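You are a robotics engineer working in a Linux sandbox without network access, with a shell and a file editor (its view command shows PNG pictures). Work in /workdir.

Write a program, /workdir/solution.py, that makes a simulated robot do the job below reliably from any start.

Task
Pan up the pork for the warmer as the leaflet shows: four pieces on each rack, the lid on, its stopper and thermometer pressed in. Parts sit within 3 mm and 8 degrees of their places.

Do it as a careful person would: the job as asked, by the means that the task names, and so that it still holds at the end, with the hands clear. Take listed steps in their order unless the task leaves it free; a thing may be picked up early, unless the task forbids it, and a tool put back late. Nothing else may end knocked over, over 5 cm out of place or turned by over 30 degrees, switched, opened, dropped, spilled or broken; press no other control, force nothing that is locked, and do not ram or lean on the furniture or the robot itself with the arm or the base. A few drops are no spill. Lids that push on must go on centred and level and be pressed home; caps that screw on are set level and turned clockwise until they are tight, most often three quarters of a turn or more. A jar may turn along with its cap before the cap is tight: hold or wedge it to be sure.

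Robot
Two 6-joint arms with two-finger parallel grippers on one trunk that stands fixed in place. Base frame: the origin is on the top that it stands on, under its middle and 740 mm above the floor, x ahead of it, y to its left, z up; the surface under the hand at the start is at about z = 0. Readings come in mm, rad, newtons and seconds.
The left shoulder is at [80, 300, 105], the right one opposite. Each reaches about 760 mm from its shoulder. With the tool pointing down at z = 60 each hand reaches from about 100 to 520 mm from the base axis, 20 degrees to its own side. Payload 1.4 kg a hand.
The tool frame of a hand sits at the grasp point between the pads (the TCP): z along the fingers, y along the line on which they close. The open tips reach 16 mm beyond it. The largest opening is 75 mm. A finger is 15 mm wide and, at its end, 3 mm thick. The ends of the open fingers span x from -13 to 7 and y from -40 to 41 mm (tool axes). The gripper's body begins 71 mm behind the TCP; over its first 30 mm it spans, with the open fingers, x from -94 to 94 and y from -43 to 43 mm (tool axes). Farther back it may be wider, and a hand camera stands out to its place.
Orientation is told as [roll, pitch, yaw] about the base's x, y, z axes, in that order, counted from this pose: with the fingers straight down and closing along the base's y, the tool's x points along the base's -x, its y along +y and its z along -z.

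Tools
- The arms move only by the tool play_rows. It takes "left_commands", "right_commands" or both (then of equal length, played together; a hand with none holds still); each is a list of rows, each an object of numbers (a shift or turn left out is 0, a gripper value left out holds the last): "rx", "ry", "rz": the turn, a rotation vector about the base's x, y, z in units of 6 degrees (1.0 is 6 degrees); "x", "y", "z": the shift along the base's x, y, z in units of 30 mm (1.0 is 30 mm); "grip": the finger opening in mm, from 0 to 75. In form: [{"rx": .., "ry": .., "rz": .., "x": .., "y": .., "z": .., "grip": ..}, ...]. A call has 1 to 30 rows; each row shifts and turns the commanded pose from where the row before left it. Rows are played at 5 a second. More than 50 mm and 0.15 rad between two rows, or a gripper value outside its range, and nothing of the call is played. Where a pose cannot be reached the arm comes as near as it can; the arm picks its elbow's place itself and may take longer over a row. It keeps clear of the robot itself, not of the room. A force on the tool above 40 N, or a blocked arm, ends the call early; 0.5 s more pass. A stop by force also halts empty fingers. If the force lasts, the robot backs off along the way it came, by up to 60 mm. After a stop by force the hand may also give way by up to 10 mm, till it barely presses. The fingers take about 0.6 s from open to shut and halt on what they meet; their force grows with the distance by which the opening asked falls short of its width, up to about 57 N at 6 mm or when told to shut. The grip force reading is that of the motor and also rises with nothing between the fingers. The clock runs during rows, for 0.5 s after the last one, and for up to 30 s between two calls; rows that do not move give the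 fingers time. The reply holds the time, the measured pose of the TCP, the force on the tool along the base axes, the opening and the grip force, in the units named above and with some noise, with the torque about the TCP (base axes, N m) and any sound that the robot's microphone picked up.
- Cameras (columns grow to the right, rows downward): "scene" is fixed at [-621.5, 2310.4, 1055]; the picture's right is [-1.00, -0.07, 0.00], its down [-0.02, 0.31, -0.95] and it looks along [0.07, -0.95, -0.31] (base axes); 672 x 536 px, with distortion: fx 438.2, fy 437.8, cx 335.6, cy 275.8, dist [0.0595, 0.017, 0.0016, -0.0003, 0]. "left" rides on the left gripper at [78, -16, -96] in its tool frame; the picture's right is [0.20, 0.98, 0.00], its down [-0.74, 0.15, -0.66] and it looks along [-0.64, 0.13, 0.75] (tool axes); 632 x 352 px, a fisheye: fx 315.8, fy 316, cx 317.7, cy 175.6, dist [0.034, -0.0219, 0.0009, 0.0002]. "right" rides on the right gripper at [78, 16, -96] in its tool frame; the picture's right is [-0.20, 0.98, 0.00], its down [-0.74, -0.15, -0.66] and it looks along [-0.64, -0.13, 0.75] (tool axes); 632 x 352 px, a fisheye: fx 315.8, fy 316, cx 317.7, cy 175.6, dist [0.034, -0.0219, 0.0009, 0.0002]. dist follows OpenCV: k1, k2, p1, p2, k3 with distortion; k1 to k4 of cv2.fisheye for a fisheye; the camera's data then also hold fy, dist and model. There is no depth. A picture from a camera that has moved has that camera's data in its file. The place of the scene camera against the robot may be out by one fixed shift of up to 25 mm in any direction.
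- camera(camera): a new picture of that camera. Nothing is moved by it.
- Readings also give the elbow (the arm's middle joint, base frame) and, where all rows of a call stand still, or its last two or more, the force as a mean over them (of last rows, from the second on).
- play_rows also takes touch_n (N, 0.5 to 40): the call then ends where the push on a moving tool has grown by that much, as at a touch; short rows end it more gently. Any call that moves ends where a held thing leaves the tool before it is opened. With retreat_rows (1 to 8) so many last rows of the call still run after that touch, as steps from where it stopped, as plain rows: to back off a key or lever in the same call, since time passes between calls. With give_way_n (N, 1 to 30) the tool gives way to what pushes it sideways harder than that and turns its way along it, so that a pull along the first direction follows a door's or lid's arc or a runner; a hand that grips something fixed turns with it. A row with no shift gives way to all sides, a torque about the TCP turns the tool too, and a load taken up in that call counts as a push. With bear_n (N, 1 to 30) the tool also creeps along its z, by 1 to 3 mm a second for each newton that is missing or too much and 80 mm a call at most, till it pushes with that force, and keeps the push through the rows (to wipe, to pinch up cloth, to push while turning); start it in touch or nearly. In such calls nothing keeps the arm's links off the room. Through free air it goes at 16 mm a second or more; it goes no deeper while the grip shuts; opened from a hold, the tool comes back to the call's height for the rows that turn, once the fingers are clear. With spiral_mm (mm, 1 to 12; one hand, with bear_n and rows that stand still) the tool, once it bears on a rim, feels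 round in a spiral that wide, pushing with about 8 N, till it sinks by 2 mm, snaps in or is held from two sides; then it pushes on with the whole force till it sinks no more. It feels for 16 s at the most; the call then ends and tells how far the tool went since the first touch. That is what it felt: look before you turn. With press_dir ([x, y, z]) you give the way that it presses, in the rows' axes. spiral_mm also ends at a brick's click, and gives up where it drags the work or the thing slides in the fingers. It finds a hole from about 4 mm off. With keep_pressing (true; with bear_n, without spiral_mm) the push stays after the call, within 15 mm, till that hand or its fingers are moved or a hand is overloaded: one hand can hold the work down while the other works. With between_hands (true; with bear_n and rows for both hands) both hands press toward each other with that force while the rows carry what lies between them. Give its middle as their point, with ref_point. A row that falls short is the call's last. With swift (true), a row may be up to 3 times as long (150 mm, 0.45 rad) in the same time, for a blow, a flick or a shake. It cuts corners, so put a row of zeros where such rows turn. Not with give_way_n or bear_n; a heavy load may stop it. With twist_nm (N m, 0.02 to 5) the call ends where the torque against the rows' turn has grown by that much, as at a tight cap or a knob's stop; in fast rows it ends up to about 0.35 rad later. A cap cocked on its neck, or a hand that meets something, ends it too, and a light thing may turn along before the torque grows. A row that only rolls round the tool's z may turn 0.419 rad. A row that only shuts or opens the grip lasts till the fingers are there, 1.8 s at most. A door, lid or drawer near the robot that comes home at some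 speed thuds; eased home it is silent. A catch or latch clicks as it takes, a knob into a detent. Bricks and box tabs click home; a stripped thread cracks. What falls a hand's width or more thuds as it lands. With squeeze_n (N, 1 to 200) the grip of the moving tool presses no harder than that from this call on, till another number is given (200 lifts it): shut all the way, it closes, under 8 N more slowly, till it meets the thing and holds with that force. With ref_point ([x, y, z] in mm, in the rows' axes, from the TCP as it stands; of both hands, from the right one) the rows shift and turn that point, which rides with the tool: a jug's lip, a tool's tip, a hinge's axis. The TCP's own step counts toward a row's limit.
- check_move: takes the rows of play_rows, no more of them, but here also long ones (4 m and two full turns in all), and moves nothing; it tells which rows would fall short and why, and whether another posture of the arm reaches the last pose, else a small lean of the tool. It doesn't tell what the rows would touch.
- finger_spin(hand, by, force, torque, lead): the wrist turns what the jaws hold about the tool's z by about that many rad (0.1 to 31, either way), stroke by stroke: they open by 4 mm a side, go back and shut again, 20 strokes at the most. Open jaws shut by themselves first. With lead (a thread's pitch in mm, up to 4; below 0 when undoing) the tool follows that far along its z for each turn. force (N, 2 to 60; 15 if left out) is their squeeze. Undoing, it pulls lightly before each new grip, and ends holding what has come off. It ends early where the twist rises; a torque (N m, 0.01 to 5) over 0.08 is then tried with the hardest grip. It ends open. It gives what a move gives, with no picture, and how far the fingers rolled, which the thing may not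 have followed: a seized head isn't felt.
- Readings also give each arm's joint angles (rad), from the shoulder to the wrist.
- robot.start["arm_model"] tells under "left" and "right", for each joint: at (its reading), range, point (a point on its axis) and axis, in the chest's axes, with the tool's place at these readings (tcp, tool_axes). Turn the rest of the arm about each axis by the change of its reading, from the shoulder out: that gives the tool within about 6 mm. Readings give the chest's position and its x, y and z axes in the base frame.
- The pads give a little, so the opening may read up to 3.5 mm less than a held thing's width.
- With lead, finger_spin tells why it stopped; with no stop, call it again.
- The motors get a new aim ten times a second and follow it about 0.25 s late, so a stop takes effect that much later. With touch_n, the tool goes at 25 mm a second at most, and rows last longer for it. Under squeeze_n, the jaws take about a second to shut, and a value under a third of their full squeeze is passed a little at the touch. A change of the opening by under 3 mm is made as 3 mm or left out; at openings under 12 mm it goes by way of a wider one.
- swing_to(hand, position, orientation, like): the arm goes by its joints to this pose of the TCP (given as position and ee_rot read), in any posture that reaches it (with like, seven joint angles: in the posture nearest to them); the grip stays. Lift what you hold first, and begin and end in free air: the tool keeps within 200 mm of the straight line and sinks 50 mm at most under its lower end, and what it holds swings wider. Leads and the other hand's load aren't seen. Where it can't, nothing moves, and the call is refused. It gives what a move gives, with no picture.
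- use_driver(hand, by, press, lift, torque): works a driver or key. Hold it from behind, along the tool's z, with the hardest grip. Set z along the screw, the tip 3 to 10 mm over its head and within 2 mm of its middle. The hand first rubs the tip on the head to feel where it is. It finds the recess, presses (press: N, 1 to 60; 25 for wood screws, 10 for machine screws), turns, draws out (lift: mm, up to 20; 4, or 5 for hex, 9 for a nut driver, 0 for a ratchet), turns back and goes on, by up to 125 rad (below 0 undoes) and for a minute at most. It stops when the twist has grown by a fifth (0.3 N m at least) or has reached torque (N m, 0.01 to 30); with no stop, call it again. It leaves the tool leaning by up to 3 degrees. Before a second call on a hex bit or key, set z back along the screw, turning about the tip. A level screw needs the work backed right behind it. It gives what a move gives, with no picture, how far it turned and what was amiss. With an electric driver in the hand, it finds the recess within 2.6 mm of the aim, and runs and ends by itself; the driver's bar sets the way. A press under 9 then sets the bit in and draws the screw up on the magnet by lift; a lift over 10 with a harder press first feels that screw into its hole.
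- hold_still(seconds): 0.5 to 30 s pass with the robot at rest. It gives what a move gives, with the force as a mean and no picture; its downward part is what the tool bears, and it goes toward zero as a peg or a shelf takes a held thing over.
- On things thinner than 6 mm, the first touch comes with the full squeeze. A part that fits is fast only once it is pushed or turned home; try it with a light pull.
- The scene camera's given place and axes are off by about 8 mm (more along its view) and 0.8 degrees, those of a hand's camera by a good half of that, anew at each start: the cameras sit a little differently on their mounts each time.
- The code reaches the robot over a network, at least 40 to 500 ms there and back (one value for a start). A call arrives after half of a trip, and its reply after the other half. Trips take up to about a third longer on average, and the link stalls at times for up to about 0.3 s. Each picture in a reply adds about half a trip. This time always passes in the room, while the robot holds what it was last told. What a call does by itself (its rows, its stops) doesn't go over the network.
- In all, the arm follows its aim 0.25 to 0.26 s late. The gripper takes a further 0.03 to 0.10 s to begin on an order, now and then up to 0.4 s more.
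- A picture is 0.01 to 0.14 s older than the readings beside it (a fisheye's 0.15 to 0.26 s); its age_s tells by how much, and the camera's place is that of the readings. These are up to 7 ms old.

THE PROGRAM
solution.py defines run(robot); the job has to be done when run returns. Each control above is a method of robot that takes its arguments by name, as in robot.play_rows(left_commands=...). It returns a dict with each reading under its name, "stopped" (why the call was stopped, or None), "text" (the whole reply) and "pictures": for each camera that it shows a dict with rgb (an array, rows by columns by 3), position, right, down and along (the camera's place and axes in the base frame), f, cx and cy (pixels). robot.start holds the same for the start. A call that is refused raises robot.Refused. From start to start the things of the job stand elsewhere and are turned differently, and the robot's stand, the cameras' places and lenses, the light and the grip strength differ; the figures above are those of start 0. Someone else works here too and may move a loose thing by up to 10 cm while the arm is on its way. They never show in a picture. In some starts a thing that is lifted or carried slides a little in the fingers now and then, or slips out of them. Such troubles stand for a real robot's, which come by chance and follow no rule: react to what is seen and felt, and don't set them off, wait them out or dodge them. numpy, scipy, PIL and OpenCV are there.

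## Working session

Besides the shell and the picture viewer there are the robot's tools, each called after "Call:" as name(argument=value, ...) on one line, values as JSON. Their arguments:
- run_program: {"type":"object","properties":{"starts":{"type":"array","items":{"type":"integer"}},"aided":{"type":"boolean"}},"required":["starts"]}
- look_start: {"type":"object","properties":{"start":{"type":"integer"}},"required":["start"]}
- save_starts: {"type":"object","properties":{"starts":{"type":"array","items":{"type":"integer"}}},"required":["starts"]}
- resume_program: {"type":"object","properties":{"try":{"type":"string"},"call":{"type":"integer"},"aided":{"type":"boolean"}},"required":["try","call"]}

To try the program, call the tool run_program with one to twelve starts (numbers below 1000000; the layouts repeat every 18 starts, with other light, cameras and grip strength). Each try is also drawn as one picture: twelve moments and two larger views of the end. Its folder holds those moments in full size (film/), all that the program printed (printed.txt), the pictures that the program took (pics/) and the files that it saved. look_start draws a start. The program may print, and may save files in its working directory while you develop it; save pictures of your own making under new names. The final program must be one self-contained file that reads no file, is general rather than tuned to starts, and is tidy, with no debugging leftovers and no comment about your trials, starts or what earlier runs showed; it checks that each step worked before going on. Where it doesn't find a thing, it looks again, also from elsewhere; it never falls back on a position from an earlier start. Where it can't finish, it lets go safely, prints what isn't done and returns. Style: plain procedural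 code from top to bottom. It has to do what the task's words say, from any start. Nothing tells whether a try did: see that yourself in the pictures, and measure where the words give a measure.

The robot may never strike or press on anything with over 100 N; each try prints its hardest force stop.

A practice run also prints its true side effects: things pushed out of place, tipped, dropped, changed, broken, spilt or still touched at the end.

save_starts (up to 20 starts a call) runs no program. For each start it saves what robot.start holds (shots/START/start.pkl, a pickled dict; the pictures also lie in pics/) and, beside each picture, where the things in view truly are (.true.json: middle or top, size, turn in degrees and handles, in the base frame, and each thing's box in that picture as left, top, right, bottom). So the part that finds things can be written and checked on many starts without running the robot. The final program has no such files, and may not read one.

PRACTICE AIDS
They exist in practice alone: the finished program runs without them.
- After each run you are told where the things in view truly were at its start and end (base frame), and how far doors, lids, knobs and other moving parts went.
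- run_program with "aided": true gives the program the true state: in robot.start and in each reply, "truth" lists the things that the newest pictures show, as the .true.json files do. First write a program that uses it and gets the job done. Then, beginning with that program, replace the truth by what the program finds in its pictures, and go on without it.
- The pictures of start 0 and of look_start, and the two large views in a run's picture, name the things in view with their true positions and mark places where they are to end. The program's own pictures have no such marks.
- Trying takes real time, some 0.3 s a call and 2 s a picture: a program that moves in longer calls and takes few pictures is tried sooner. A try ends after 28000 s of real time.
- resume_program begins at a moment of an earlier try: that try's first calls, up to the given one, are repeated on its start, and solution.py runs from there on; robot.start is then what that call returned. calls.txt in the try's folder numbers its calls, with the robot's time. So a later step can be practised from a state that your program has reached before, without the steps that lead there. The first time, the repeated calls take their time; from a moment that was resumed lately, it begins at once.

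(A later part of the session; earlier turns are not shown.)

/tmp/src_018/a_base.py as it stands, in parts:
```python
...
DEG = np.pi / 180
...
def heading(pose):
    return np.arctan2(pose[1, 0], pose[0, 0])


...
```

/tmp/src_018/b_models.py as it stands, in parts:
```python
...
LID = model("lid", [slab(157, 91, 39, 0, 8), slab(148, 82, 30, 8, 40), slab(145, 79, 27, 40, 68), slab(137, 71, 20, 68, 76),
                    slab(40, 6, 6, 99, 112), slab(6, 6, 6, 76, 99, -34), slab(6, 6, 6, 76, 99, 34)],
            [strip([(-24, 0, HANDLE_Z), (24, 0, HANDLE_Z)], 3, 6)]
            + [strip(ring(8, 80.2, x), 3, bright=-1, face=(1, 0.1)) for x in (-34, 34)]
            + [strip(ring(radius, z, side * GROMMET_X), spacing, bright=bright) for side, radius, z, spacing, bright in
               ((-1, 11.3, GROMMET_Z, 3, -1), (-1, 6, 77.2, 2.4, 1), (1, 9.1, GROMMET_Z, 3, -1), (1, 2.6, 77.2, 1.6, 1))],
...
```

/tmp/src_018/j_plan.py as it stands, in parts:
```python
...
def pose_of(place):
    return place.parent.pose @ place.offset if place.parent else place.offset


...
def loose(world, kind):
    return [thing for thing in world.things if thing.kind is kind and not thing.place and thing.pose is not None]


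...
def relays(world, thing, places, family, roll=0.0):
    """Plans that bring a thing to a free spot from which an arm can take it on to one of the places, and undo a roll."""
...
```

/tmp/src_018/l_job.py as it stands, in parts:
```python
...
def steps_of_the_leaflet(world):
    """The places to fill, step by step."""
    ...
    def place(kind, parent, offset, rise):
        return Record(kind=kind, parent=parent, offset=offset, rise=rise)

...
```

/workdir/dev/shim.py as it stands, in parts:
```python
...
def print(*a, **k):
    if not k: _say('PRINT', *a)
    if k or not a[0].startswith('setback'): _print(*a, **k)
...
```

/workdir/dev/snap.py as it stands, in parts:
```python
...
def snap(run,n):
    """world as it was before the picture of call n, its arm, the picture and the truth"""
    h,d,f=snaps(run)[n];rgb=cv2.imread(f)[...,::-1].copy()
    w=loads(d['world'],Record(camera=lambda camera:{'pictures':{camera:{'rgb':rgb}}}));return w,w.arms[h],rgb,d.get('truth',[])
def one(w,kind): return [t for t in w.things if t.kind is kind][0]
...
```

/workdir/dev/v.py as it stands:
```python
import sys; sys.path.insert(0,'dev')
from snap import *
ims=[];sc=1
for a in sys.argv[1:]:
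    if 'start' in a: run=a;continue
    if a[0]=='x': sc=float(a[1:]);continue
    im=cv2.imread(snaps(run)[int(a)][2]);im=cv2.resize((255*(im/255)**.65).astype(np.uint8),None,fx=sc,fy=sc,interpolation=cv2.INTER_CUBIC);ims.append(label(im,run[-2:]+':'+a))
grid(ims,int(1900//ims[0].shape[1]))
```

```bash
cd /workdir; for s in 39 43; do echo == $s; sed -n '/SURVEY/,$p' runs/018_start$s/dev.txt | cut -c1-260; done; cat /tmp/sa.txt /tmp/sb.txt | cut -c1-220
```

```text
== 39
[42 76s] SURVEY cpu 48 []
[42 76s]     pan [337. 255.   0.] 89 err [-0.2 -0.1  0.1] yaw -0.3 tilt 0/0
[42 76s]     grate [345. -99.  -0.] 90 err [ 0.1  0.2 -0. ] yaw -0.1 tilt 0/0
[42 76s]     low rack [180. 556.  -0.] 4 err [-0.1  0.4 -0.6] yaw 0.2 tilt 0/0
[42 76s]     tall rack [432. 618.   0.] 90 err [-0.3  0.3 -0.3] yaw 0.4 tilt 0/0
[42 76s]     lid [551. 250.   0.] -86 err [ 0.   0.5 -0.9] yaw -0.1 tilt 0/0
[42 76s]     holder [541. -38.  -0.] 90 no truth
[42 76s]     leaflet [661. 645.   0.] -91 err [ 2.8 -1.8  2.1] yaw -0.7 tilt 0/0
[42 76s]     pork [306.   2.  18.] 136 err [ 1.6 -0.7 -0. ] yaw 0.7 tilt 1/0
[42 76s]     pork [ 413. -135.   18.] 1 err [-0.9  1.  -0.3] yaw 0.7 tilt 1/0
[42 76s]     pork [ 537. -220.    0.] 131 err [1.3 0.8 0.3] yaw -0.9 tilt 1/0
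[42 76s]     pork [ 414. -302.   -1.] 171 err [-0.5 -0.7 -0.9] yaw -0.6 tilt 1/0
[42 76s]     pork [ 274. -289.    1.] 174 err [-0.7 -0.1  0.9] yaw -0.1 tilt 1/0
[42 76s]     pork [ 258. -124.   18.] 52 err [-1.4  0.4 -0.4] yaw -1.5 tilt 0/0
[42 76s]     pork [188.  94.   0.] 94 err [-0.6 -0.7  0.5] yaw 1.2 tilt 1/0
[42 76s]     pork [ 277. -212.   18.] 178 err [ 1.5 -0.9 -0. ] yaw 0.1 tilt 0/0
[42 76s]     stopper [414.  38.  21.] 0 err [-0.2  0.3  2. ] yaw 0.0 tilt 1/0
[42 76s]     thermometer [726. -23.   0.] 0 err [ 2.9 -0.6  0.3] yaw -0.0 tilt 4/0
[44 112s]   look lid:0.8/0.59/2 sto:1.0/0.96/1 pan:0.5/0.54/2 | lid True err [ 0.2  0.6 -1. ] yaw -0.2 tilt 0/0
[44 112s] INSPECT lid 4 err [ 0.   0.5 -0.9] yaw -0.1 tilt 0/0 => err [ 0.2  0.6 -1. ] yaw -0.2 tilt 0/0
[44 112s] HEADING 180 cpu 68
[44 112s] PLAN left lid 4 [551. 250.   0.] -> [337. 255.  55.]  cost 0.8 lean 28 tilt 28 true 0 cpu 69
[46 136s]   look lid:0.5/0.58/7 sto:1.0/0.94/1 pan:0.3/0.80/6 | lid True err [-0.3  0.7 -1. ] yaw -0.1 tilt 0/0
[49 140s]   look lid:0.4/0.67/11 sto:1.0/0.88/2 the:0.5/0.58/4 pan:0.3/0.45/8 | None
[51 143s]   settle 2  [ 0.1 -3.3  1.7] [0.4 0.6 0. ] 0.3 deg [0.4, 0.7, 0.0]
[52 144s]   grip (0, 200) 11.6 58.2
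[56 151s]   held True [-1.4  0.3  0.1] [-0.1 -0.5 -0.2] err [-0.9  1.8 -0.8] yaw -0.5 tilt 1/0
[56 151s]   FOLLOW pan 0 False [0. 0. 0.] err [ 0.4 -1.2  0.1] yaw -0.4 tilt 0/0
[56 151s]   look  | pan False err [ 0.4 -1.2  0.1] yaw -0.4 tilt 0/0
[57 153s]   settle 1  [2.5 0.2 0.1] [-0.  -1.   0.1] 0.3 deg [0.8, 0.9, -2.7]
[59 155s]   held True [ 0. -0.  0.] [ 0.   0.1 -0.1] err [-0.4  1.1 -0.9] yaw -0.4 tilt 0/1
[59 155s]   look  | None
[61 158s]   settle 2  [-1.7 -0.2 -0.9] [0.4 0.2 0.5] 0.2 deg [-0.8, -0.3, -5.0]
[62 160s]   settle 0  [0.5 0.2 0.3] [0.5 0.2 0.3] 0.1 deg [1.3, -0.9, -4.4]
[63 161s]   grip (44,) 43.6 0.3
[66 164s]   look lid:0.4/0.49/2 | lid True err [-1.   2.5 -0.8] yaw -0.9 tilt 2/0
[66 164s] PLACED lid [2.7 0.1 1.8] TRUE off [0. 0.] z [55.0, 168.0] yaw 1 tilt 0
[68 168s]   look lid:0.8/0.72/14 sto:1.0/0.92/1 | lid True err [-0.8  2.4 -0.5] yaw -0.5 tilt 1/0
[70 171s]   look lid:0.8/0.71/5 | lid True err [-0.8  2.2 -0.8] yaw -0.6 tilt 1/0
[70 171s] INSPECT lid 4 err [-1.   2.5 -0.8] yaw -0.9 tilt 2/0 => err [-0.8  2.2 -0.8] yaw -0.6 tilt 1/0 [1.4 0.1 1.1] TRUE off [0. 0.] z [55.0, 168.0] yaw 1 tilt 0
[72 176s]   look gra:0.5/0.80/6 sto:1.0/0.95/5 | stopper True err [ 1.4 -0.   1.2] yaw 0.0 tilt 1/0
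[74 179s]   look gra:0.4/0.50/3 sto:1.0/0.76/1 hol:0.8/0.69/12 | stopper True err [1.6 0.1 1.1] yaw 0.0 tilt 1/0
[74 179s]   REST stopper err [1.8 0.  1.1] yaw 0.0 tilt 1/0
[74 179s] INSPECT stopper 15 err [0.7 0.4 1.3] yaw 0.0 tilt 1/0 => err [1.8 0.  1.1] yaw 0.0 tilt 1/0
[74 179s] PLAN left stopper 15 [416.  38.  20.] -> [341. 330. 125.]  cost 1.4 lean 24 tilt -1 true 0 cpu 74
[76 188s]   look gra:0.2/0.83/2 lid:0.7/0.44/19 sto:1.0/0.88/1 hol:1.0/0.68/22 | stopper True err [1.4 0.2 1.1] yaw 0.0 tilt 1/0
[79 193s]   look gra:0.2/0.42/2 lid!:0.2/0.25/7 sto:1.0/0.77/1 the:1.0/0.64/3 hol:1.0/0.70/20 | None
[81 196s]   settle 2  [-0.1  0.  -2.6] [ 1.3  0.5 -1.1] 0.3 deg [1.1, -0.2, 0.4]
[82 197s]   grip (0, 200) 15.2 57.7
[86 205s]   held True [0.8 0.2 0.2] [-0.2  1.1  0.3] err [ 1.6  0.4 -1.2] yaw 0.0 tilt 1/1
[86 205s]   look low:0.3/0.63/1 tal:1.0/0.56/2 lid:0.6/0.67/12 | lid True err [-0.1  1.2 -0.3] yaw -0.0 tilt 0/0
[87 206s]   settle 1  [ 2.6 -0.6  4.7] [-0.5 -0.7 -0.7] 0.5 deg [1.2, -0.1, 1.5]
[89 208s]   held True [ 0.1  0.  -0.2] [-0.1 -0.4 -0. ] err [ 1.1 -0.4 -0.3] yaw 0.0 tilt 0/1
[89 208s]   look low:0.4/0.80/2 tal!:1.0/0.45/4 lid:0.6/0.44/6 | None
[90 210s]   settle 1  [-0.7  0.   1.3] [-0.1  0.6  0.4] 0.3 deg [-0.2, 0.2, 0.0]
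[96 218s]   TEXT None | ['heard: snap'] [[-1.3, 1.0, 18.9]]
[97 220s] PRESS True calls 6 from z 131.4 moved [-1.4 -0.3 -6.6]
[98 221s]   grip (31,) 31.1 0.1
[101 224s]   look low:0.4/0.72/1 lid:0.5/0.75/2 sto:1.0/0.89/1 | stopper True err [ 1.2 -0.4  0.5] yaw 0.0 tilt 0/0
[101 224s] PLACED stopper [0.4 0.  0.6] TRUE off [-0.5 -0.3] z [125.0, 154.0] yaw 51 tilt 0
[103 228s]   look lid:0.7/0.77/1 sto:1.0/0.96/1 | lid True err [-0.1  0.8 -0.5] yaw 0.0 tilt 0/0
[105 231s]   look lid:0.7/0.64/3 sto:0.7/0.85/2 pan:0.2/0.76/3 hol:0.5/0.62/7 | lid True err [-0.2  0.9 -0.4] yaw 0.0 tilt 0/0
[105 231s] INSPECT lid 4 err [-0.3  0.8 -0.5] yaw -0.0 tilt 0/0 => err [-0.2  0.9 -0.4] yaw 0.0 tilt 0/0 [2.  0.5 0.5] TRUE off [0. 0.] z [55.0, 168.0] yaw 0 tilt 0
[107 236s]   look lid:0.5/0.69/6 sto:1.0/0.98/4 | stopper True err [1.8 0.3 0.6] yaw 0.0 tilt 0/0
[107 236s] INSPECT stopper 15 err [ 1.2 -0.2  1.1] yaw 0.0 tilt 0/0 => err [1.8 0.3 0.6] yaw 0.0 tilt 0/0 [0.5 0.2 0.6] TRUE off [-0.5 -0.5] z [125.0, 154.0] yaw 51 tilt 0
[111 254s]   look the:1.0/0.57/8 hol!:0.2/0.15/4 | thermometer True err [ 2.  -0.6  1.9] yaw -0.0 tilt 2/0
[113 261s]   look the:1.0/0.53/3 | thermometer True err [ 2.1 -0.5  1.8] yaw -0.0 tilt 2/0
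[113 261s]   REST thermometer err [ 2.3 -0.4  1.7] yaw -0.0 tilt 1/0
[113 261s] INSPECT thermometer 16 no truth => err [ 2.3 -0.4  1.7] yaw -0.0 tilt 1/0
[113 261s] PLAN right thermometer 16 [725. -22.   2.] -> [  91. -135.    2.] RELAY cost 13.9 lean 56 tilt -33 true 0 cpu 87
[115 274s]   look the:1.0/0.73/6 hol!:0.2/0.08/1 | thermometer True err [1.8 0.2 1.8] yaw -0.0 tilt 1/0
[118 278s]   look the:1.0/0.55/4 | None
[122 284s]   settle 4  [-1.   2.5  2.1] [-0.3  1.4  1.2] 0.1 deg [1.1, 0.5, 0.8]
[123 285s]   grip (0, 200) 10.9 57.7
[123 285s] PRINT setback: the fingers closed to 11 mm on the thermometer
[123 285s] RECOVER <run_path>.Setback: the fingers closed to 11 mm on the thermometer
[124 286s]   grip (58,) 58.3 0.2
[129 302s]   FOLLOW thermometer 16 False [0. 0. 0.] err [ 3.3 -6.9  8.8] yaw -0.0 tilt 1/56
[129 302s]   look hol:1.0/0.57/6 | thermometer False err [ 3.3 -6.9  8.8] yaw -0.0 tilt 1/56
[132 315s]   FOLLOW thermometer 16 True [-9.1 12.3 -2.5] err [ 1.7 -8.4 -2.1] yaw 0.0 tilt 56/56
[132 315s]   look the!:1.0/0.06/16 the:1.0/0.52/1 | thermometer True err [ 1.7 -8.4 -2.1] yaw 0.0 tilt 56/56
[134 317s]   FOLLOW thermometer 16 False [0. 0. 0.] err [ 1.7 -8.4 -2.1] yaw 0.0 tilt 56/56
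[134 317s]   look the!:0.9/0.31/2 hol:0.3/0.76/3 | thermometer False err [ 1.7 -8.4 -2.1] yaw 0.0 tilt 56/56
[134 317s]   REST thermometer err [ 2.  -8.7 -3.1] yaw 0.0 tilt 56/56
[134 317s] INSPECT thermometer 16 err [2.2 0.1 1.8] yaw -0.0 tilt 1/0 => err [ 2.  -8.7 -3.1] yaw 0.0 tilt 56/56
[137 332s]   FOLLOW thermometer 16 False [0. 0. 0.] err [ 2.  -8.7 -3.1] yaw 0.0 tilt 56/56
[137 332s]   look  | thermometer False err [ 2.  -8.7 -3.1] yaw 0.0 tilt 56/56
[139 334s]   FOLLOW thermometer 16 False [0. 0. 0.] err [ 2.  -8.7 -3.1] yaw 0.0 tilt 56/56
[139 334s]   look the!:0.9/0.25/3 hol:0.5/0.62/1 | thermometer False err [ 2.  -8.7 -3.1] yaw 0.0 tilt 56/56
[141 337s]   FOLLOW thermometer 16 False [0. 0. 0.] err [ 2.  -8.7 -3.1] yaw 0.0 tilt 56/56
[141 337s]   look the!:1.0/0.20/9 hol:0.6/0.67/4 | thermometer False err [ 2.  -8.7 -3.1] yaw 0.0 tilt 56/56
[144 348s]   look the:1.0/0.58/8 hol:0.5/0.64/1 | thermometer True err [ 1.7 -5.6 -0.9] yaw 0.0 tilt 57/56
[146 351s]   look the:1.0/0.57/3 | thermometer True err [ 0.8 -5.  -0.5] yaw 0.0 tilt 56/56
[146 351s]   REST thermometer err [ 0.5 -4.4 -0.1] yaw 0.0 tilt 57/56
[146 351s] INSPECT thermometer 16 err [ 2.  -8.7 -3.1] yaw 0.0 tilt 56/56 => err [ 0.5 -4.4 -0.1] yaw 0.0 tilt 57/56
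[148 356s]   look the:1.0/0.56/2 | thermometer True err [ 1.  -4.4  0.1] yaw 0.0 tilt 56/56
[150 358s]   look the:1.0/0.57/2 | thermometer True err [ 1.1 -4.3 -0.2] yaw 0.0 tilt 56/56
[150 358s]   REST thermometer err [ 1.4 -4.5 -0.4] yaw 0.0 tilt 56/56
[150 358s] INSPECT thermometer 16 err [ 0.5 -4.4 -0.1] yaw 0.0 tilt 57/56 => err [ 1.4 -4.5 -0.4] yaw 0.0 tilt 56/56
[150 358s] CLEARING thermometer 0
[150 358s] PRINT not done: thermometer on the lid
[151 367s] END real 467 s, cpu 98 s
== 43
[42 74s] SURVEY cpu 51 []
[42 74s]     pan [328. 250.   0.] 90 err [0.1 0.2 0. ] yaw -0.1 tilt 0/0
[42 74s]     grate [344. -99.  -0.] 90 err [-0.2 -0.1 -0.1] yaw -0.0 tilt 0/0
[42 74s]     low rack [149. 535.   0.] 157 err [-0.2 -0.4 -0.5] yaw 0.4 tilt 0/0
[42 74s]     tall rack [460. 582.  -0.] 86 err [-0.2  0.3 -0.3] yaw 0.4 tilt 0/0
[42 74s]     lid [614. 177.   0.] 2 err [ 0.1  0.1 -1. ] yaw 0.3 tilt 0/0
[42 74s]     holder [539. -37.   0.] 90 no truth
[42 74s]     leaflet [657. 641.   0.] -90 err [ 1.7 -2.7  2.1] yaw -0.4 tilt 0/0
[42 74s]     pork [ 240. -106.   17.] 43 err [ 2.1  0.1 -0.5] yaw 1.0 tilt 3/0
[42 74s]     pork [ 461. -184.   17.] 50 err [ 1.4  0.3 -1.3] yaw -0.8 tilt 4/0
[42 74s]     pork [ 578. -155.   -0.] 3 err [ 2.3 -0.3 -0.3] yaw -1.1 tilt 2/0
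[42 74s]     pork [411. -60.  18.] 6 err [-0.5 -0.  -0.4] yaw 1.7 tilt 1/0
[42 74s]     pork [ 276. -212.   17.] 178 err [ 1.1 -0.3 -1.1] yaw 0.2 tilt 0/0
[42 74s]     pork [ 236. -292.    1.] 174 err [ 0.1 -0.1  0.7] yaw -0.2 tilt 1/0
[42 74s]     pork [174.  64.  -2.] 75 err [ 1.2  1.3 -2.2] yaw 0.7 tilt 2/0
[42 74s]     pork [527.  65.   4.] 3 err [ 0.7 -1.4  1.6] yaw 2.1 tilt 0/88
[42 74s]     stopper [591. -53.   1.] 0 err [0.5 0.  0.5] yaw -0.0 tilt 1/0
[42 74s]     thermometer [ 331. -292.   -1.] 0 err [ 1.  -0.5 -0.8] yaw -0.0 tilt 1/0
[44 110s]   look lid:0.7/0.57/2 | lid True err [ 0.1 -0.  -0.9] yaw 0.3 tilt 0/0
[44 110s] INSPECT lid 4 err [ 0.1  0.1 -1. ] yaw 0.3 tilt 0/0 => err [ 0.1 -0.  -0.9] yaw 0.3 tilt 0/0
[44 110s] HEADING 0 cpu 65
[44 110s] CLEARING lid 0
[44 110s] PRINT not done: lid on the pan
[44 110s] PRINT not done: stopper on the lid
[44 110s] PRINT not done: thermometer on the lid
[45 129s] END real 288 s, cpu 69 s
016_start36 51 
016_start37 50 
016_start40 47  pork [ 3.1  0.5 -1. ] -0.1 t0/3 |
016_start41 48 
016_start42 51  pork [ 0.4 -4.1  1.9] -1.4 t124/1 |
016_start43 48  pork [0.7 1.3 5.8] 2.6 t88/5 |
016_start44 49 
016_start45 44  pork [-3.   0.3 -0.6] 1.5 t0/1 |
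016_start46 48  pork [-0.7 -2.  -0.5] 0.1 t24/1 | ther [ 3.7 -0.5  0.1] 0.0 t0/3 |
016_start48 49 
016_start49 47 
016_start52 49  pork [-0.9  2.4  3.8] 0.7 t88/1 |
017_start22 42  pork [ 3.3 -0.  -0.9] 0.4 t0/2 |
017_start39 41 
017_start53 43 
015_start19 49  pork [-3.9 -1.9 -0.2] -0.6 t124/1 |
015_start20 49  pork [ 3.3 -0.6 -0.1] -0.1 t0/1 |
015_start21 49 
015_start23 49 
015_start24 49  pork [-0.5 -3.2  1.1] -0.3 t124/1 |
015_start25 46  pork [1.  1.4 6.1] 2.1 t88/5 |
015_start26 49 
015_start27 47 
015_start28 47  pork [-0.2 -1.4  2. ] -0.6 t24/4 |
015_start30 50 
015_start32 49 
015_start34 46 
014_start18 49 
014_start31 44 
010_start15 40 
pork rms [1.3  1.02 0.78 1.12 1.45]
```

```bash
cd /workdir; cat dev/a1.py; cat dev/snap.py; OMP_NUM_THREADS=1 python3 dev/a1.py 018_start43 44 4
```

```text
from snap import *
import sys
np.set_printoptions(legacy='1.25',precision=2,suppress=True,linewidth=200)
def why(w,arm,thing,pose,family,rise=None):
    kind=thing.kind;around=obstacles(w,thing)+[(mount(other_arm(w,arm).hand),PARKED_ARM)]
    names=['table','wall','post','mountL','mountR']+[t.kind.name for t in w.things if t is not thing and t.pose is not None]+['parked']
    tools=pose@kind.turns[:,None]@family.poses;out=[]
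    for T in tools.reshape(-1,4,4):
        S=T@stroke(shift(),difference(BACKED_OFF,shift()));J=joints_for(arm,S);room=joint_room(J).min()
        if room<-.0: continue
        g=[clearance(arm,J,[s],family.opening).min() for s in around];i=np.argmin(g)
        Jl=joints_for(arm,shift(z=rise or 45)@T)
        out.append((round(min(g),1),names[i],round(room,2),int(np.minimum(J-JOINT_LOW,JOINT_HIGH-J).min(0).argmin()),'lift',round(float(joint_room(Jl)),2),'z',T[:3,2].round(2)))
    return sorted(out,key=lambda o:-min(o[0]/100,o[2]))
if __name__=='__main__':
    run=sys.argv[1];w,arm,rgb,T=snap(run,int(sys.argv[2]));t=w.things[int(sys.argv[3])];print(t.kind.name,t.pose[:3,3],heading(t.pose)/DEG)
    pl=[p for s in w.steps for p in s if p.kind is t.kind and not any(o.place is p for o in w.things)]
    for a in w.arms.values():
      for f in t.kind.families:
        print(a.hand,'take',np.isfinite(access(w,a,t,t.pose,f).costs).sum(),why(w,a,t,t.pose,f)[:3])
        for p in pl[:1]: print(a.hand,'give',np.isfinite(access(w,a,t,pose_of(p),f,p.rise).costs).sum(),why(w,a,t,pose_of(p),f,p.rise)[:3])
from lib import *
import io
_KINDS={k.name:k for k in WANTED}
NAME={'pan':'small roaster pan','low rack':'low pan rack','tall rack':'tall pan rack','lid':'domed pan lid','grate':'cooling grate','pork':'pork piece','stopper':'vent stopper','thermometer':'pan thermometer','leaflet':'leaflet'}
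def loads(b,robot=None):
    u=pickle.Unpickler(io.BytesIO(b));u.persistent_load=lambda k:Record if k=='Record' else robot if k=='robot' else _KINDS[k];return u.load()
_R={}
def snaps(run):
    if run not in _R:
        L=[e for e in entries('/workdir/runs/'+run) if e[1]=='camera' and e[2]['camera']!='scene'];files=pics('/workdir/runs/'+run)
        files=files[len(files)-len(L):]
        _R[run]={n:(a['camera'],d,f) for (n,_,a,d),f in zip(L,files) if 'world' in d}
    return _R[run]
def snap(run,n):
    """world as it was before the picture of call n, its arm, the picture and the truth"""
    h,d,f=snaps(run)[n];rgb=cv2.imread(f)[...,::-1].copy()
    w=loads(d['world'],Record(camera=lambda camera:{'pictures':{camera:{'rgb':rgb}}}));return w,w.arms[h],rgb,d.get('truth',[])
def one(w,kind): return [t for t in w.things if t.kind is kind][0]
def true_of(w,t,T):
    us=[u for u in T if u['name']==NAME.get(t.kind.name)];c=middle(t.kind,w.gauge@t.pose)
    return min(us,key=lambda u:length(c-u['centre'])) if us else None
def label(im,s): cv2.putText(im,str(s),(5,im.shape[0]-8),0,.7,(0,255,255),2);return im
if __name__=='__main__':
    import sys
    kinds=[_KINDS[k.replace('_',' ')] for k in sys.argv[1].split(',')];ims=[]
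    for a in sys.argv[2:]:
        if 'start' in a: run=a;continue
        w,arm,rgb,T=snap(run,int(a));v=look(w,arm);aim(w,v);sets=[]
        for t in w.things:
            if t.kind in kinds and t.pose is not None:
                f=fit(v,t.kind,t.pose,np.diag([.3,.3,.3,.002,.002,.002])**2,blinds(w,t))
                if hasattr(f,'edges'): sets.append((f.edges,f.found))
        ims.append(label(show(rgb,sets,v.camera,1.5),a))
    grid(ims,2)
lid [613.78 176.98   0.03] 1.5487813700776891
left take 35 [(21.0, 'table', 0.82, 4, 'lift', 0.87, 'z', array([ 0.77, -0.47, -0.43])), (21.0, 'table', 0.92, 4, 'lift', 0.95, 'z', array([ 0.77, -0.42, -0.49])), (21.0, 'table', 1.02, 4, 'lift', 1.05, 'z', array([ 0.77, -0.36, -0.54]))]
left give 90 [(21.0, 'table', 0.3, 5, 'lift', 0.43, 'z', array([ 0.75,  0.  , -0.66])), (21.0, 'table', 0.31, 5, 'lift', 0.43, 'z', array([ 0.67,  0.  , -0.74])), (21.0, 'table', 0.32, 5, 'lift', 0.43, 'z', array([ 0.57,  0.  , -0.82]))]
left take 35 [(21.0, 'table', 0.84, 4, 'lift', 0.88, 'z', array([ 0.8 , -0.46, -0.38])), (21.0, 'table', 0.94, 4, 'lift', 0.97, 'z', array([ 0.8 , -0.41, -0.44])), (21.0, 'table', 1.05, 4, 'lift', 1.07, 'z', array([ 0.8 , -0.34, -0.5 ]))]
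left give 80 [(21.0, 'table', 0.21, 5, 'lift', 0.37, 'z', array([ 0.59,  0.07, -0.81])), (21.0, 'table', 0.24, 5, 'lift', 0.36, 'z', array([ 0.47,  0.07, -0.88])), (21.0, 'table', 0.42, 5, 'lift', 0.49, 'z', array([ 0.79, -0.07, -0.61]))]
right take 0 [(21.0, 'table', 0.05, 5, 'lift', 0.05, 'z', array([ 0.74,  0.52, -0.43])), (21.0, 'table', 0.04, 5, 'lift', 0.04, 'z', array([ 0.65,  0.58, -0.49])), (21.0, 'table', 0.01, 5, 'lift', -0.04, 'z', array([ 0.56,  0.63, -0.54]))]
right give 16 [(21.0, 'table', 1.0, 2, 'lift', 0.82, 'z', array([ 0.49,  0.76, -0.43])), (21.0, 'table', 0.9, 2, 'lift', 0.7, 'z', array([ 0.44,  0.76, -0.49])), (21.0, 'table', 0.8, 2, 'lift', 0.56, 'z', array([ 0.37,  0.76, -0.54]))]
right take 2 [(21.0, 'table', 0.3, 2, 'lift', 0.02, 'z', array([ 0.78,  0.51, -0.38])), (21.0, 'table', 0.09, 5, 'lift', 0.09, 'z', array([ 0.78,  0.51, -0.38])), (21.0, 'table', 0.07, 5, 'lift', 0.08, 'z', array([ 0.68,  0.59, -0.44]))]
right give 17 [(21.0, 'table', 1.1, 2, 'lift', 0.94, 'z', array([ 0.48,  0.79, -0.38])), (21.0, 'table', 1.0, 2, 'lift', 0.82, 'z', array([ 0.43,  0.79, -0.44])), (21.0, 'table', 0.9, 2, 'lift', 0.69, 'z', array([ 0.36,  0.79, -0.5 ]))]
```

View /workdir/runs/018_start43/film.png

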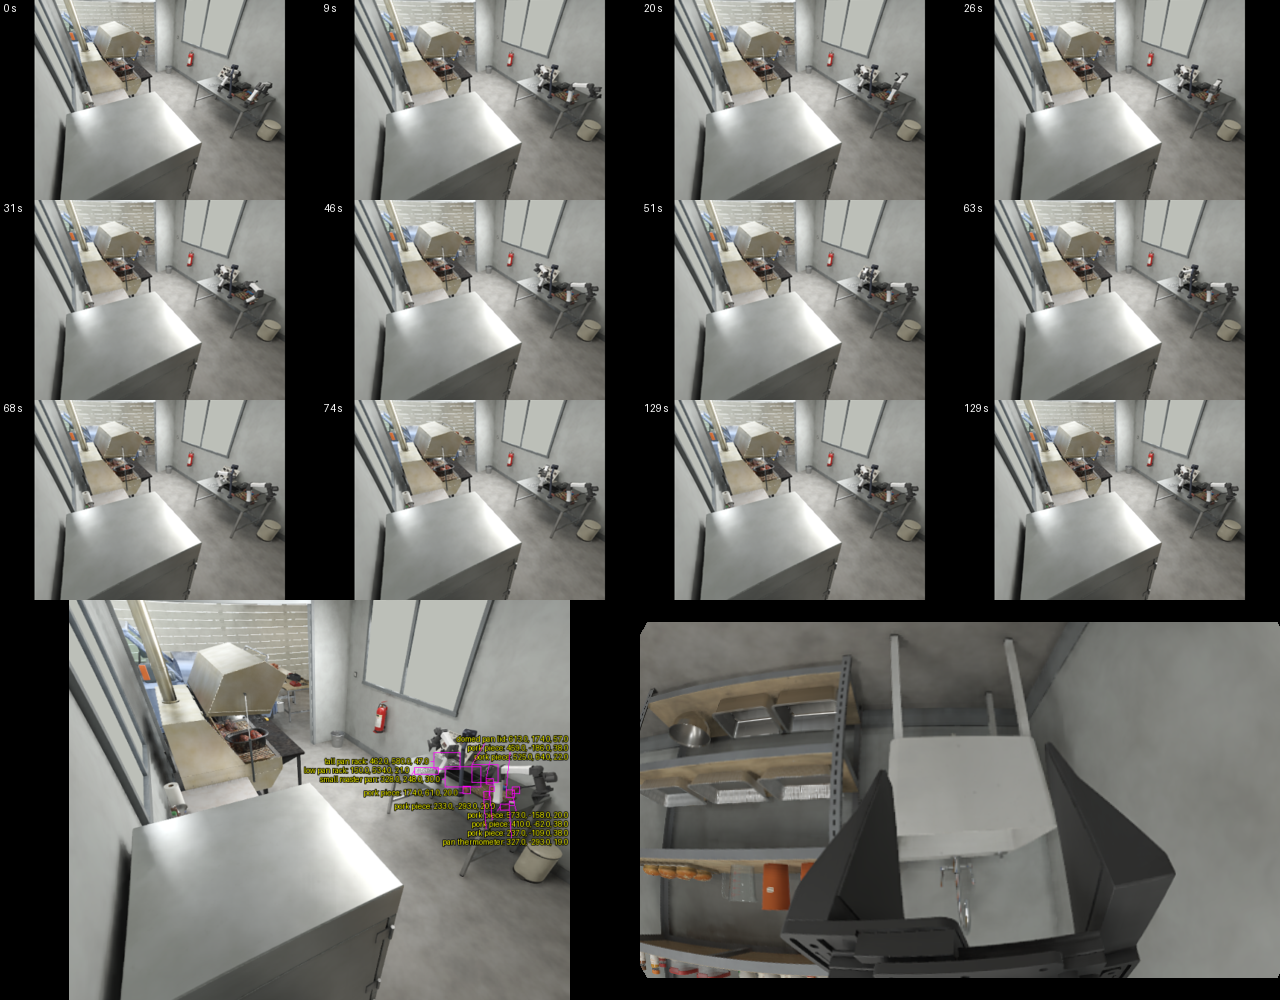

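```bash
cd /workdir; cat > dev/k2.py <<'E'
from k1 import *
w0,arm,rgb,T=snap('018_start43',44)
for seed in range(3):
    w,arm,rgb,T=snap('018_start43',44);w.random=np.random.default_rng(seed);w.steps=steps_of_the_leaflet(w)
    for places in w.steps[:4]:
        for p in places: t=loose(w,p.kind)[0];t.place=p;t.pose=pose_of(p)
    t=time.time();lid=one(w,LID);r=relays(w,lid,w.steps[4],LID.families[0]);print(len(r),[(round(p.cost,1),p.place.offset[:2,3].round(),round(heading(p.place.offset)/DEG)) for p in r[:4]],time.time()-t)
E
OMP_NUM_THREADS=1 python3 dev/k2.py; grep -h "PLAN.*thermo" runs/01[4-7]*/dev.txt | cut -c1-150 | sort -k5 | awk '{$1="";$2="";print}' | head -60
```

```text
6 [(np.float64(6.8), array([181., 569.]), 59), (np.float64(4.9), array([283., 592.]), 91), (np.float64(6.8), array([305., 615.]), 59), (np.float64(5.0), array([286., 607.]), 140)] 8.550009965896606
9 [(np.float64(6.6), array([189., 549.]), 57), (np.float64(5.6), array([223., 583.]), 72), (np.float64(5.0), array([225., 586.]), 95), (np.float64(4.9), array([322., 594.]), 103)] 8.899668216705322
7 [(np.float64(4.9), array([396., 619.]), 106), (np.float64(4.9), array([356., 608.]), 106), (np.float64(5.6), array([133., 558.]), 90), (np.float64(4.9), array([314., 605.]), 109)] 8.845449686050415
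  NO PLAN thermometer
  NO PLAN thermometer
  NO PLAN thermometer
  PLAN left thermometer 16 [ 332. -287. 1.] -> [328. 327. 112.] cost 2.5 lean 44 tilt 0 true 0 cpu 129
  PLAN left thermometer 16 [ 332. -287. 1.] -> [328. 327. 112.] cost 3.3 lean 44 tilt -0 true 0 cpu 130
  PLAN right thermometer 16 [ 559. -311. -0.] -> [204. 122. 111.] cost 1.1 lean 25 tilt -0 true 0 cpu 68
  PLAN right thermometer 16 [ 572. -186. 0.] -> [294. 184. 112.] cost 1.9 lean 37 tilt 0 true 0 cpu 241
  PLAN right thermometer 16 [ 611. -281. 1.] -> [169. 67. 112.] cost 1.0 lean 28 tilt -1 cpu 87
  PLAN right thermometer 16 [ 611. -281. 1.] -> [185. -79. 112.] cost 1.0 lean 28 tilt -1 cpu 94
  PLAN right thermometer 16 [ 612. -281. 1.] -> [169. 66. 113.] cost 1.0 lean 28 tilt -0 cpu 101
  PLAN right thermometer 16 [ 612. -281. 1.] -> [169. 66. 113.] cost 1.0 lean 28 tilt -0 cpu 102
  PLAN right thermometer 16 [ 651. -160. -0.] -> [150. -52. 0.] RELAY cost 14.6 lean 39 tilt -1 cpu 149
  PLAN right thermometer 16 [ 651. -160. -0.] -> [310. 191. 112.] cost 1.9 lean 39 tilt -1 cpu 150
  PLAN right thermometer 16 [ 656. -157. 1.] -> [313. 190. 113.] cost 1.9 lean 39 tilt -0 true 0 cpu 160
  PLAN right thermometer 16 [ 657. -155. 1.] -> [313. 190. 113.] cost 2.0 lean 40 tilt -1 true 0 cpu 161
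  PLAN left thermometer 16 [222. 100. 0.] -> [225. 321. 112.] cost 2.3 lean 19 tilt 0 cpu 132
  PLAN left thermometer 16 [222. 100. -0.] -> [225. 321. 112.] cost 2.3 lean 20 tilt -0 cpu 130
  PLAN left thermometer 16 [316. 324. 120.] -> [317. 321. 112.] cost 1.8 lean 40 tilt 1 true 6 cpu 98
  PLAN left thermometer 16 [322. 324. 121.] -> [316. 321. 112.] cost 2.2 lean 34 tilt 1 true 6 cpu 95
  PLAN left thermometer 16 [449. 120. 1.] -> [282. 334. 113.] cost 2.5 lean 24 tilt -0 true 0 cpu 479
  PLAN left thermometer 16 [517. -60. 5.] -> [225. 321. 113.] cost 8.4 lean 41 tilt -0 cpu 123
  PLAN left thermometer 16 [517. -60. 5.] -> [225. 321. 113.] cost 8.6 lean 41 tilt -0 cpu 126
  PLAN left thermometer 16 [517. -60. 5.] -> [226. 322. 112.] cost 4.5 lean 36 tilt -1 cpu 115
  PLAN left thermometer 16 [517. -60. 5.] -> [373. 318. 112.] cost 3.3 lean 41 tilt -0 cpu 116
  PLAN left thermometer 16 [521. -66. 5.] -> [379. 313. 112.] cost 3.3 lean 41 tilt -0 true 0 cpu 167
  PLAN left thermometer 16 [556. 40. 2.] -> [328. 173. 113.] cost 1.7 lean 36 tilt 1 true 0 cpu 103
  PLAN left thermometer 16 [572. 107. 1.] -> [316. 321. 112.] cost 1.6 lean 28 tilt 0 true 0 cpu 93
  PLAN left thermometer 16 [573. 110. 1.] -> [319. 321. 112.] cost 1.7 lean 28 tilt -0 true 0 cpu 124
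  PLAN left thermometer 16 [615. 38. 1.] -> [301. 188. 112.] cost 2.1 lean 41 tilt -1 true 0 cpu 149
  PLAN left thermometer 16 [617. 11. 1.] -> [285. 324. 112.] cost 2.6 lean 40 tilt -0 true 0 cpu 136
  PLAN right thermometer 16 [620. -69. 1.] -> [448. 119. 0.] RELAY cost 15.3 lean 40 tilt -1 true 0 cpu 476
  PLAN right thermometer 16 [620. -78. 1.] -> [145. -45. 0.] RELAY cost 14.6 lean 40 tilt -1 true 0 cpu 144
  PLAN right thermometer 16 [651. -18. 2.] -> [271. 97. 112.] cost 2.8 lean 48 tilt -1 true 0 cpu 113
```

```bash
cd /workdir; OMP_NUM_THREADS=1 python3 dev/v.py 018_start39 111 115 118 129 132 144
```

```text
(no output)
```

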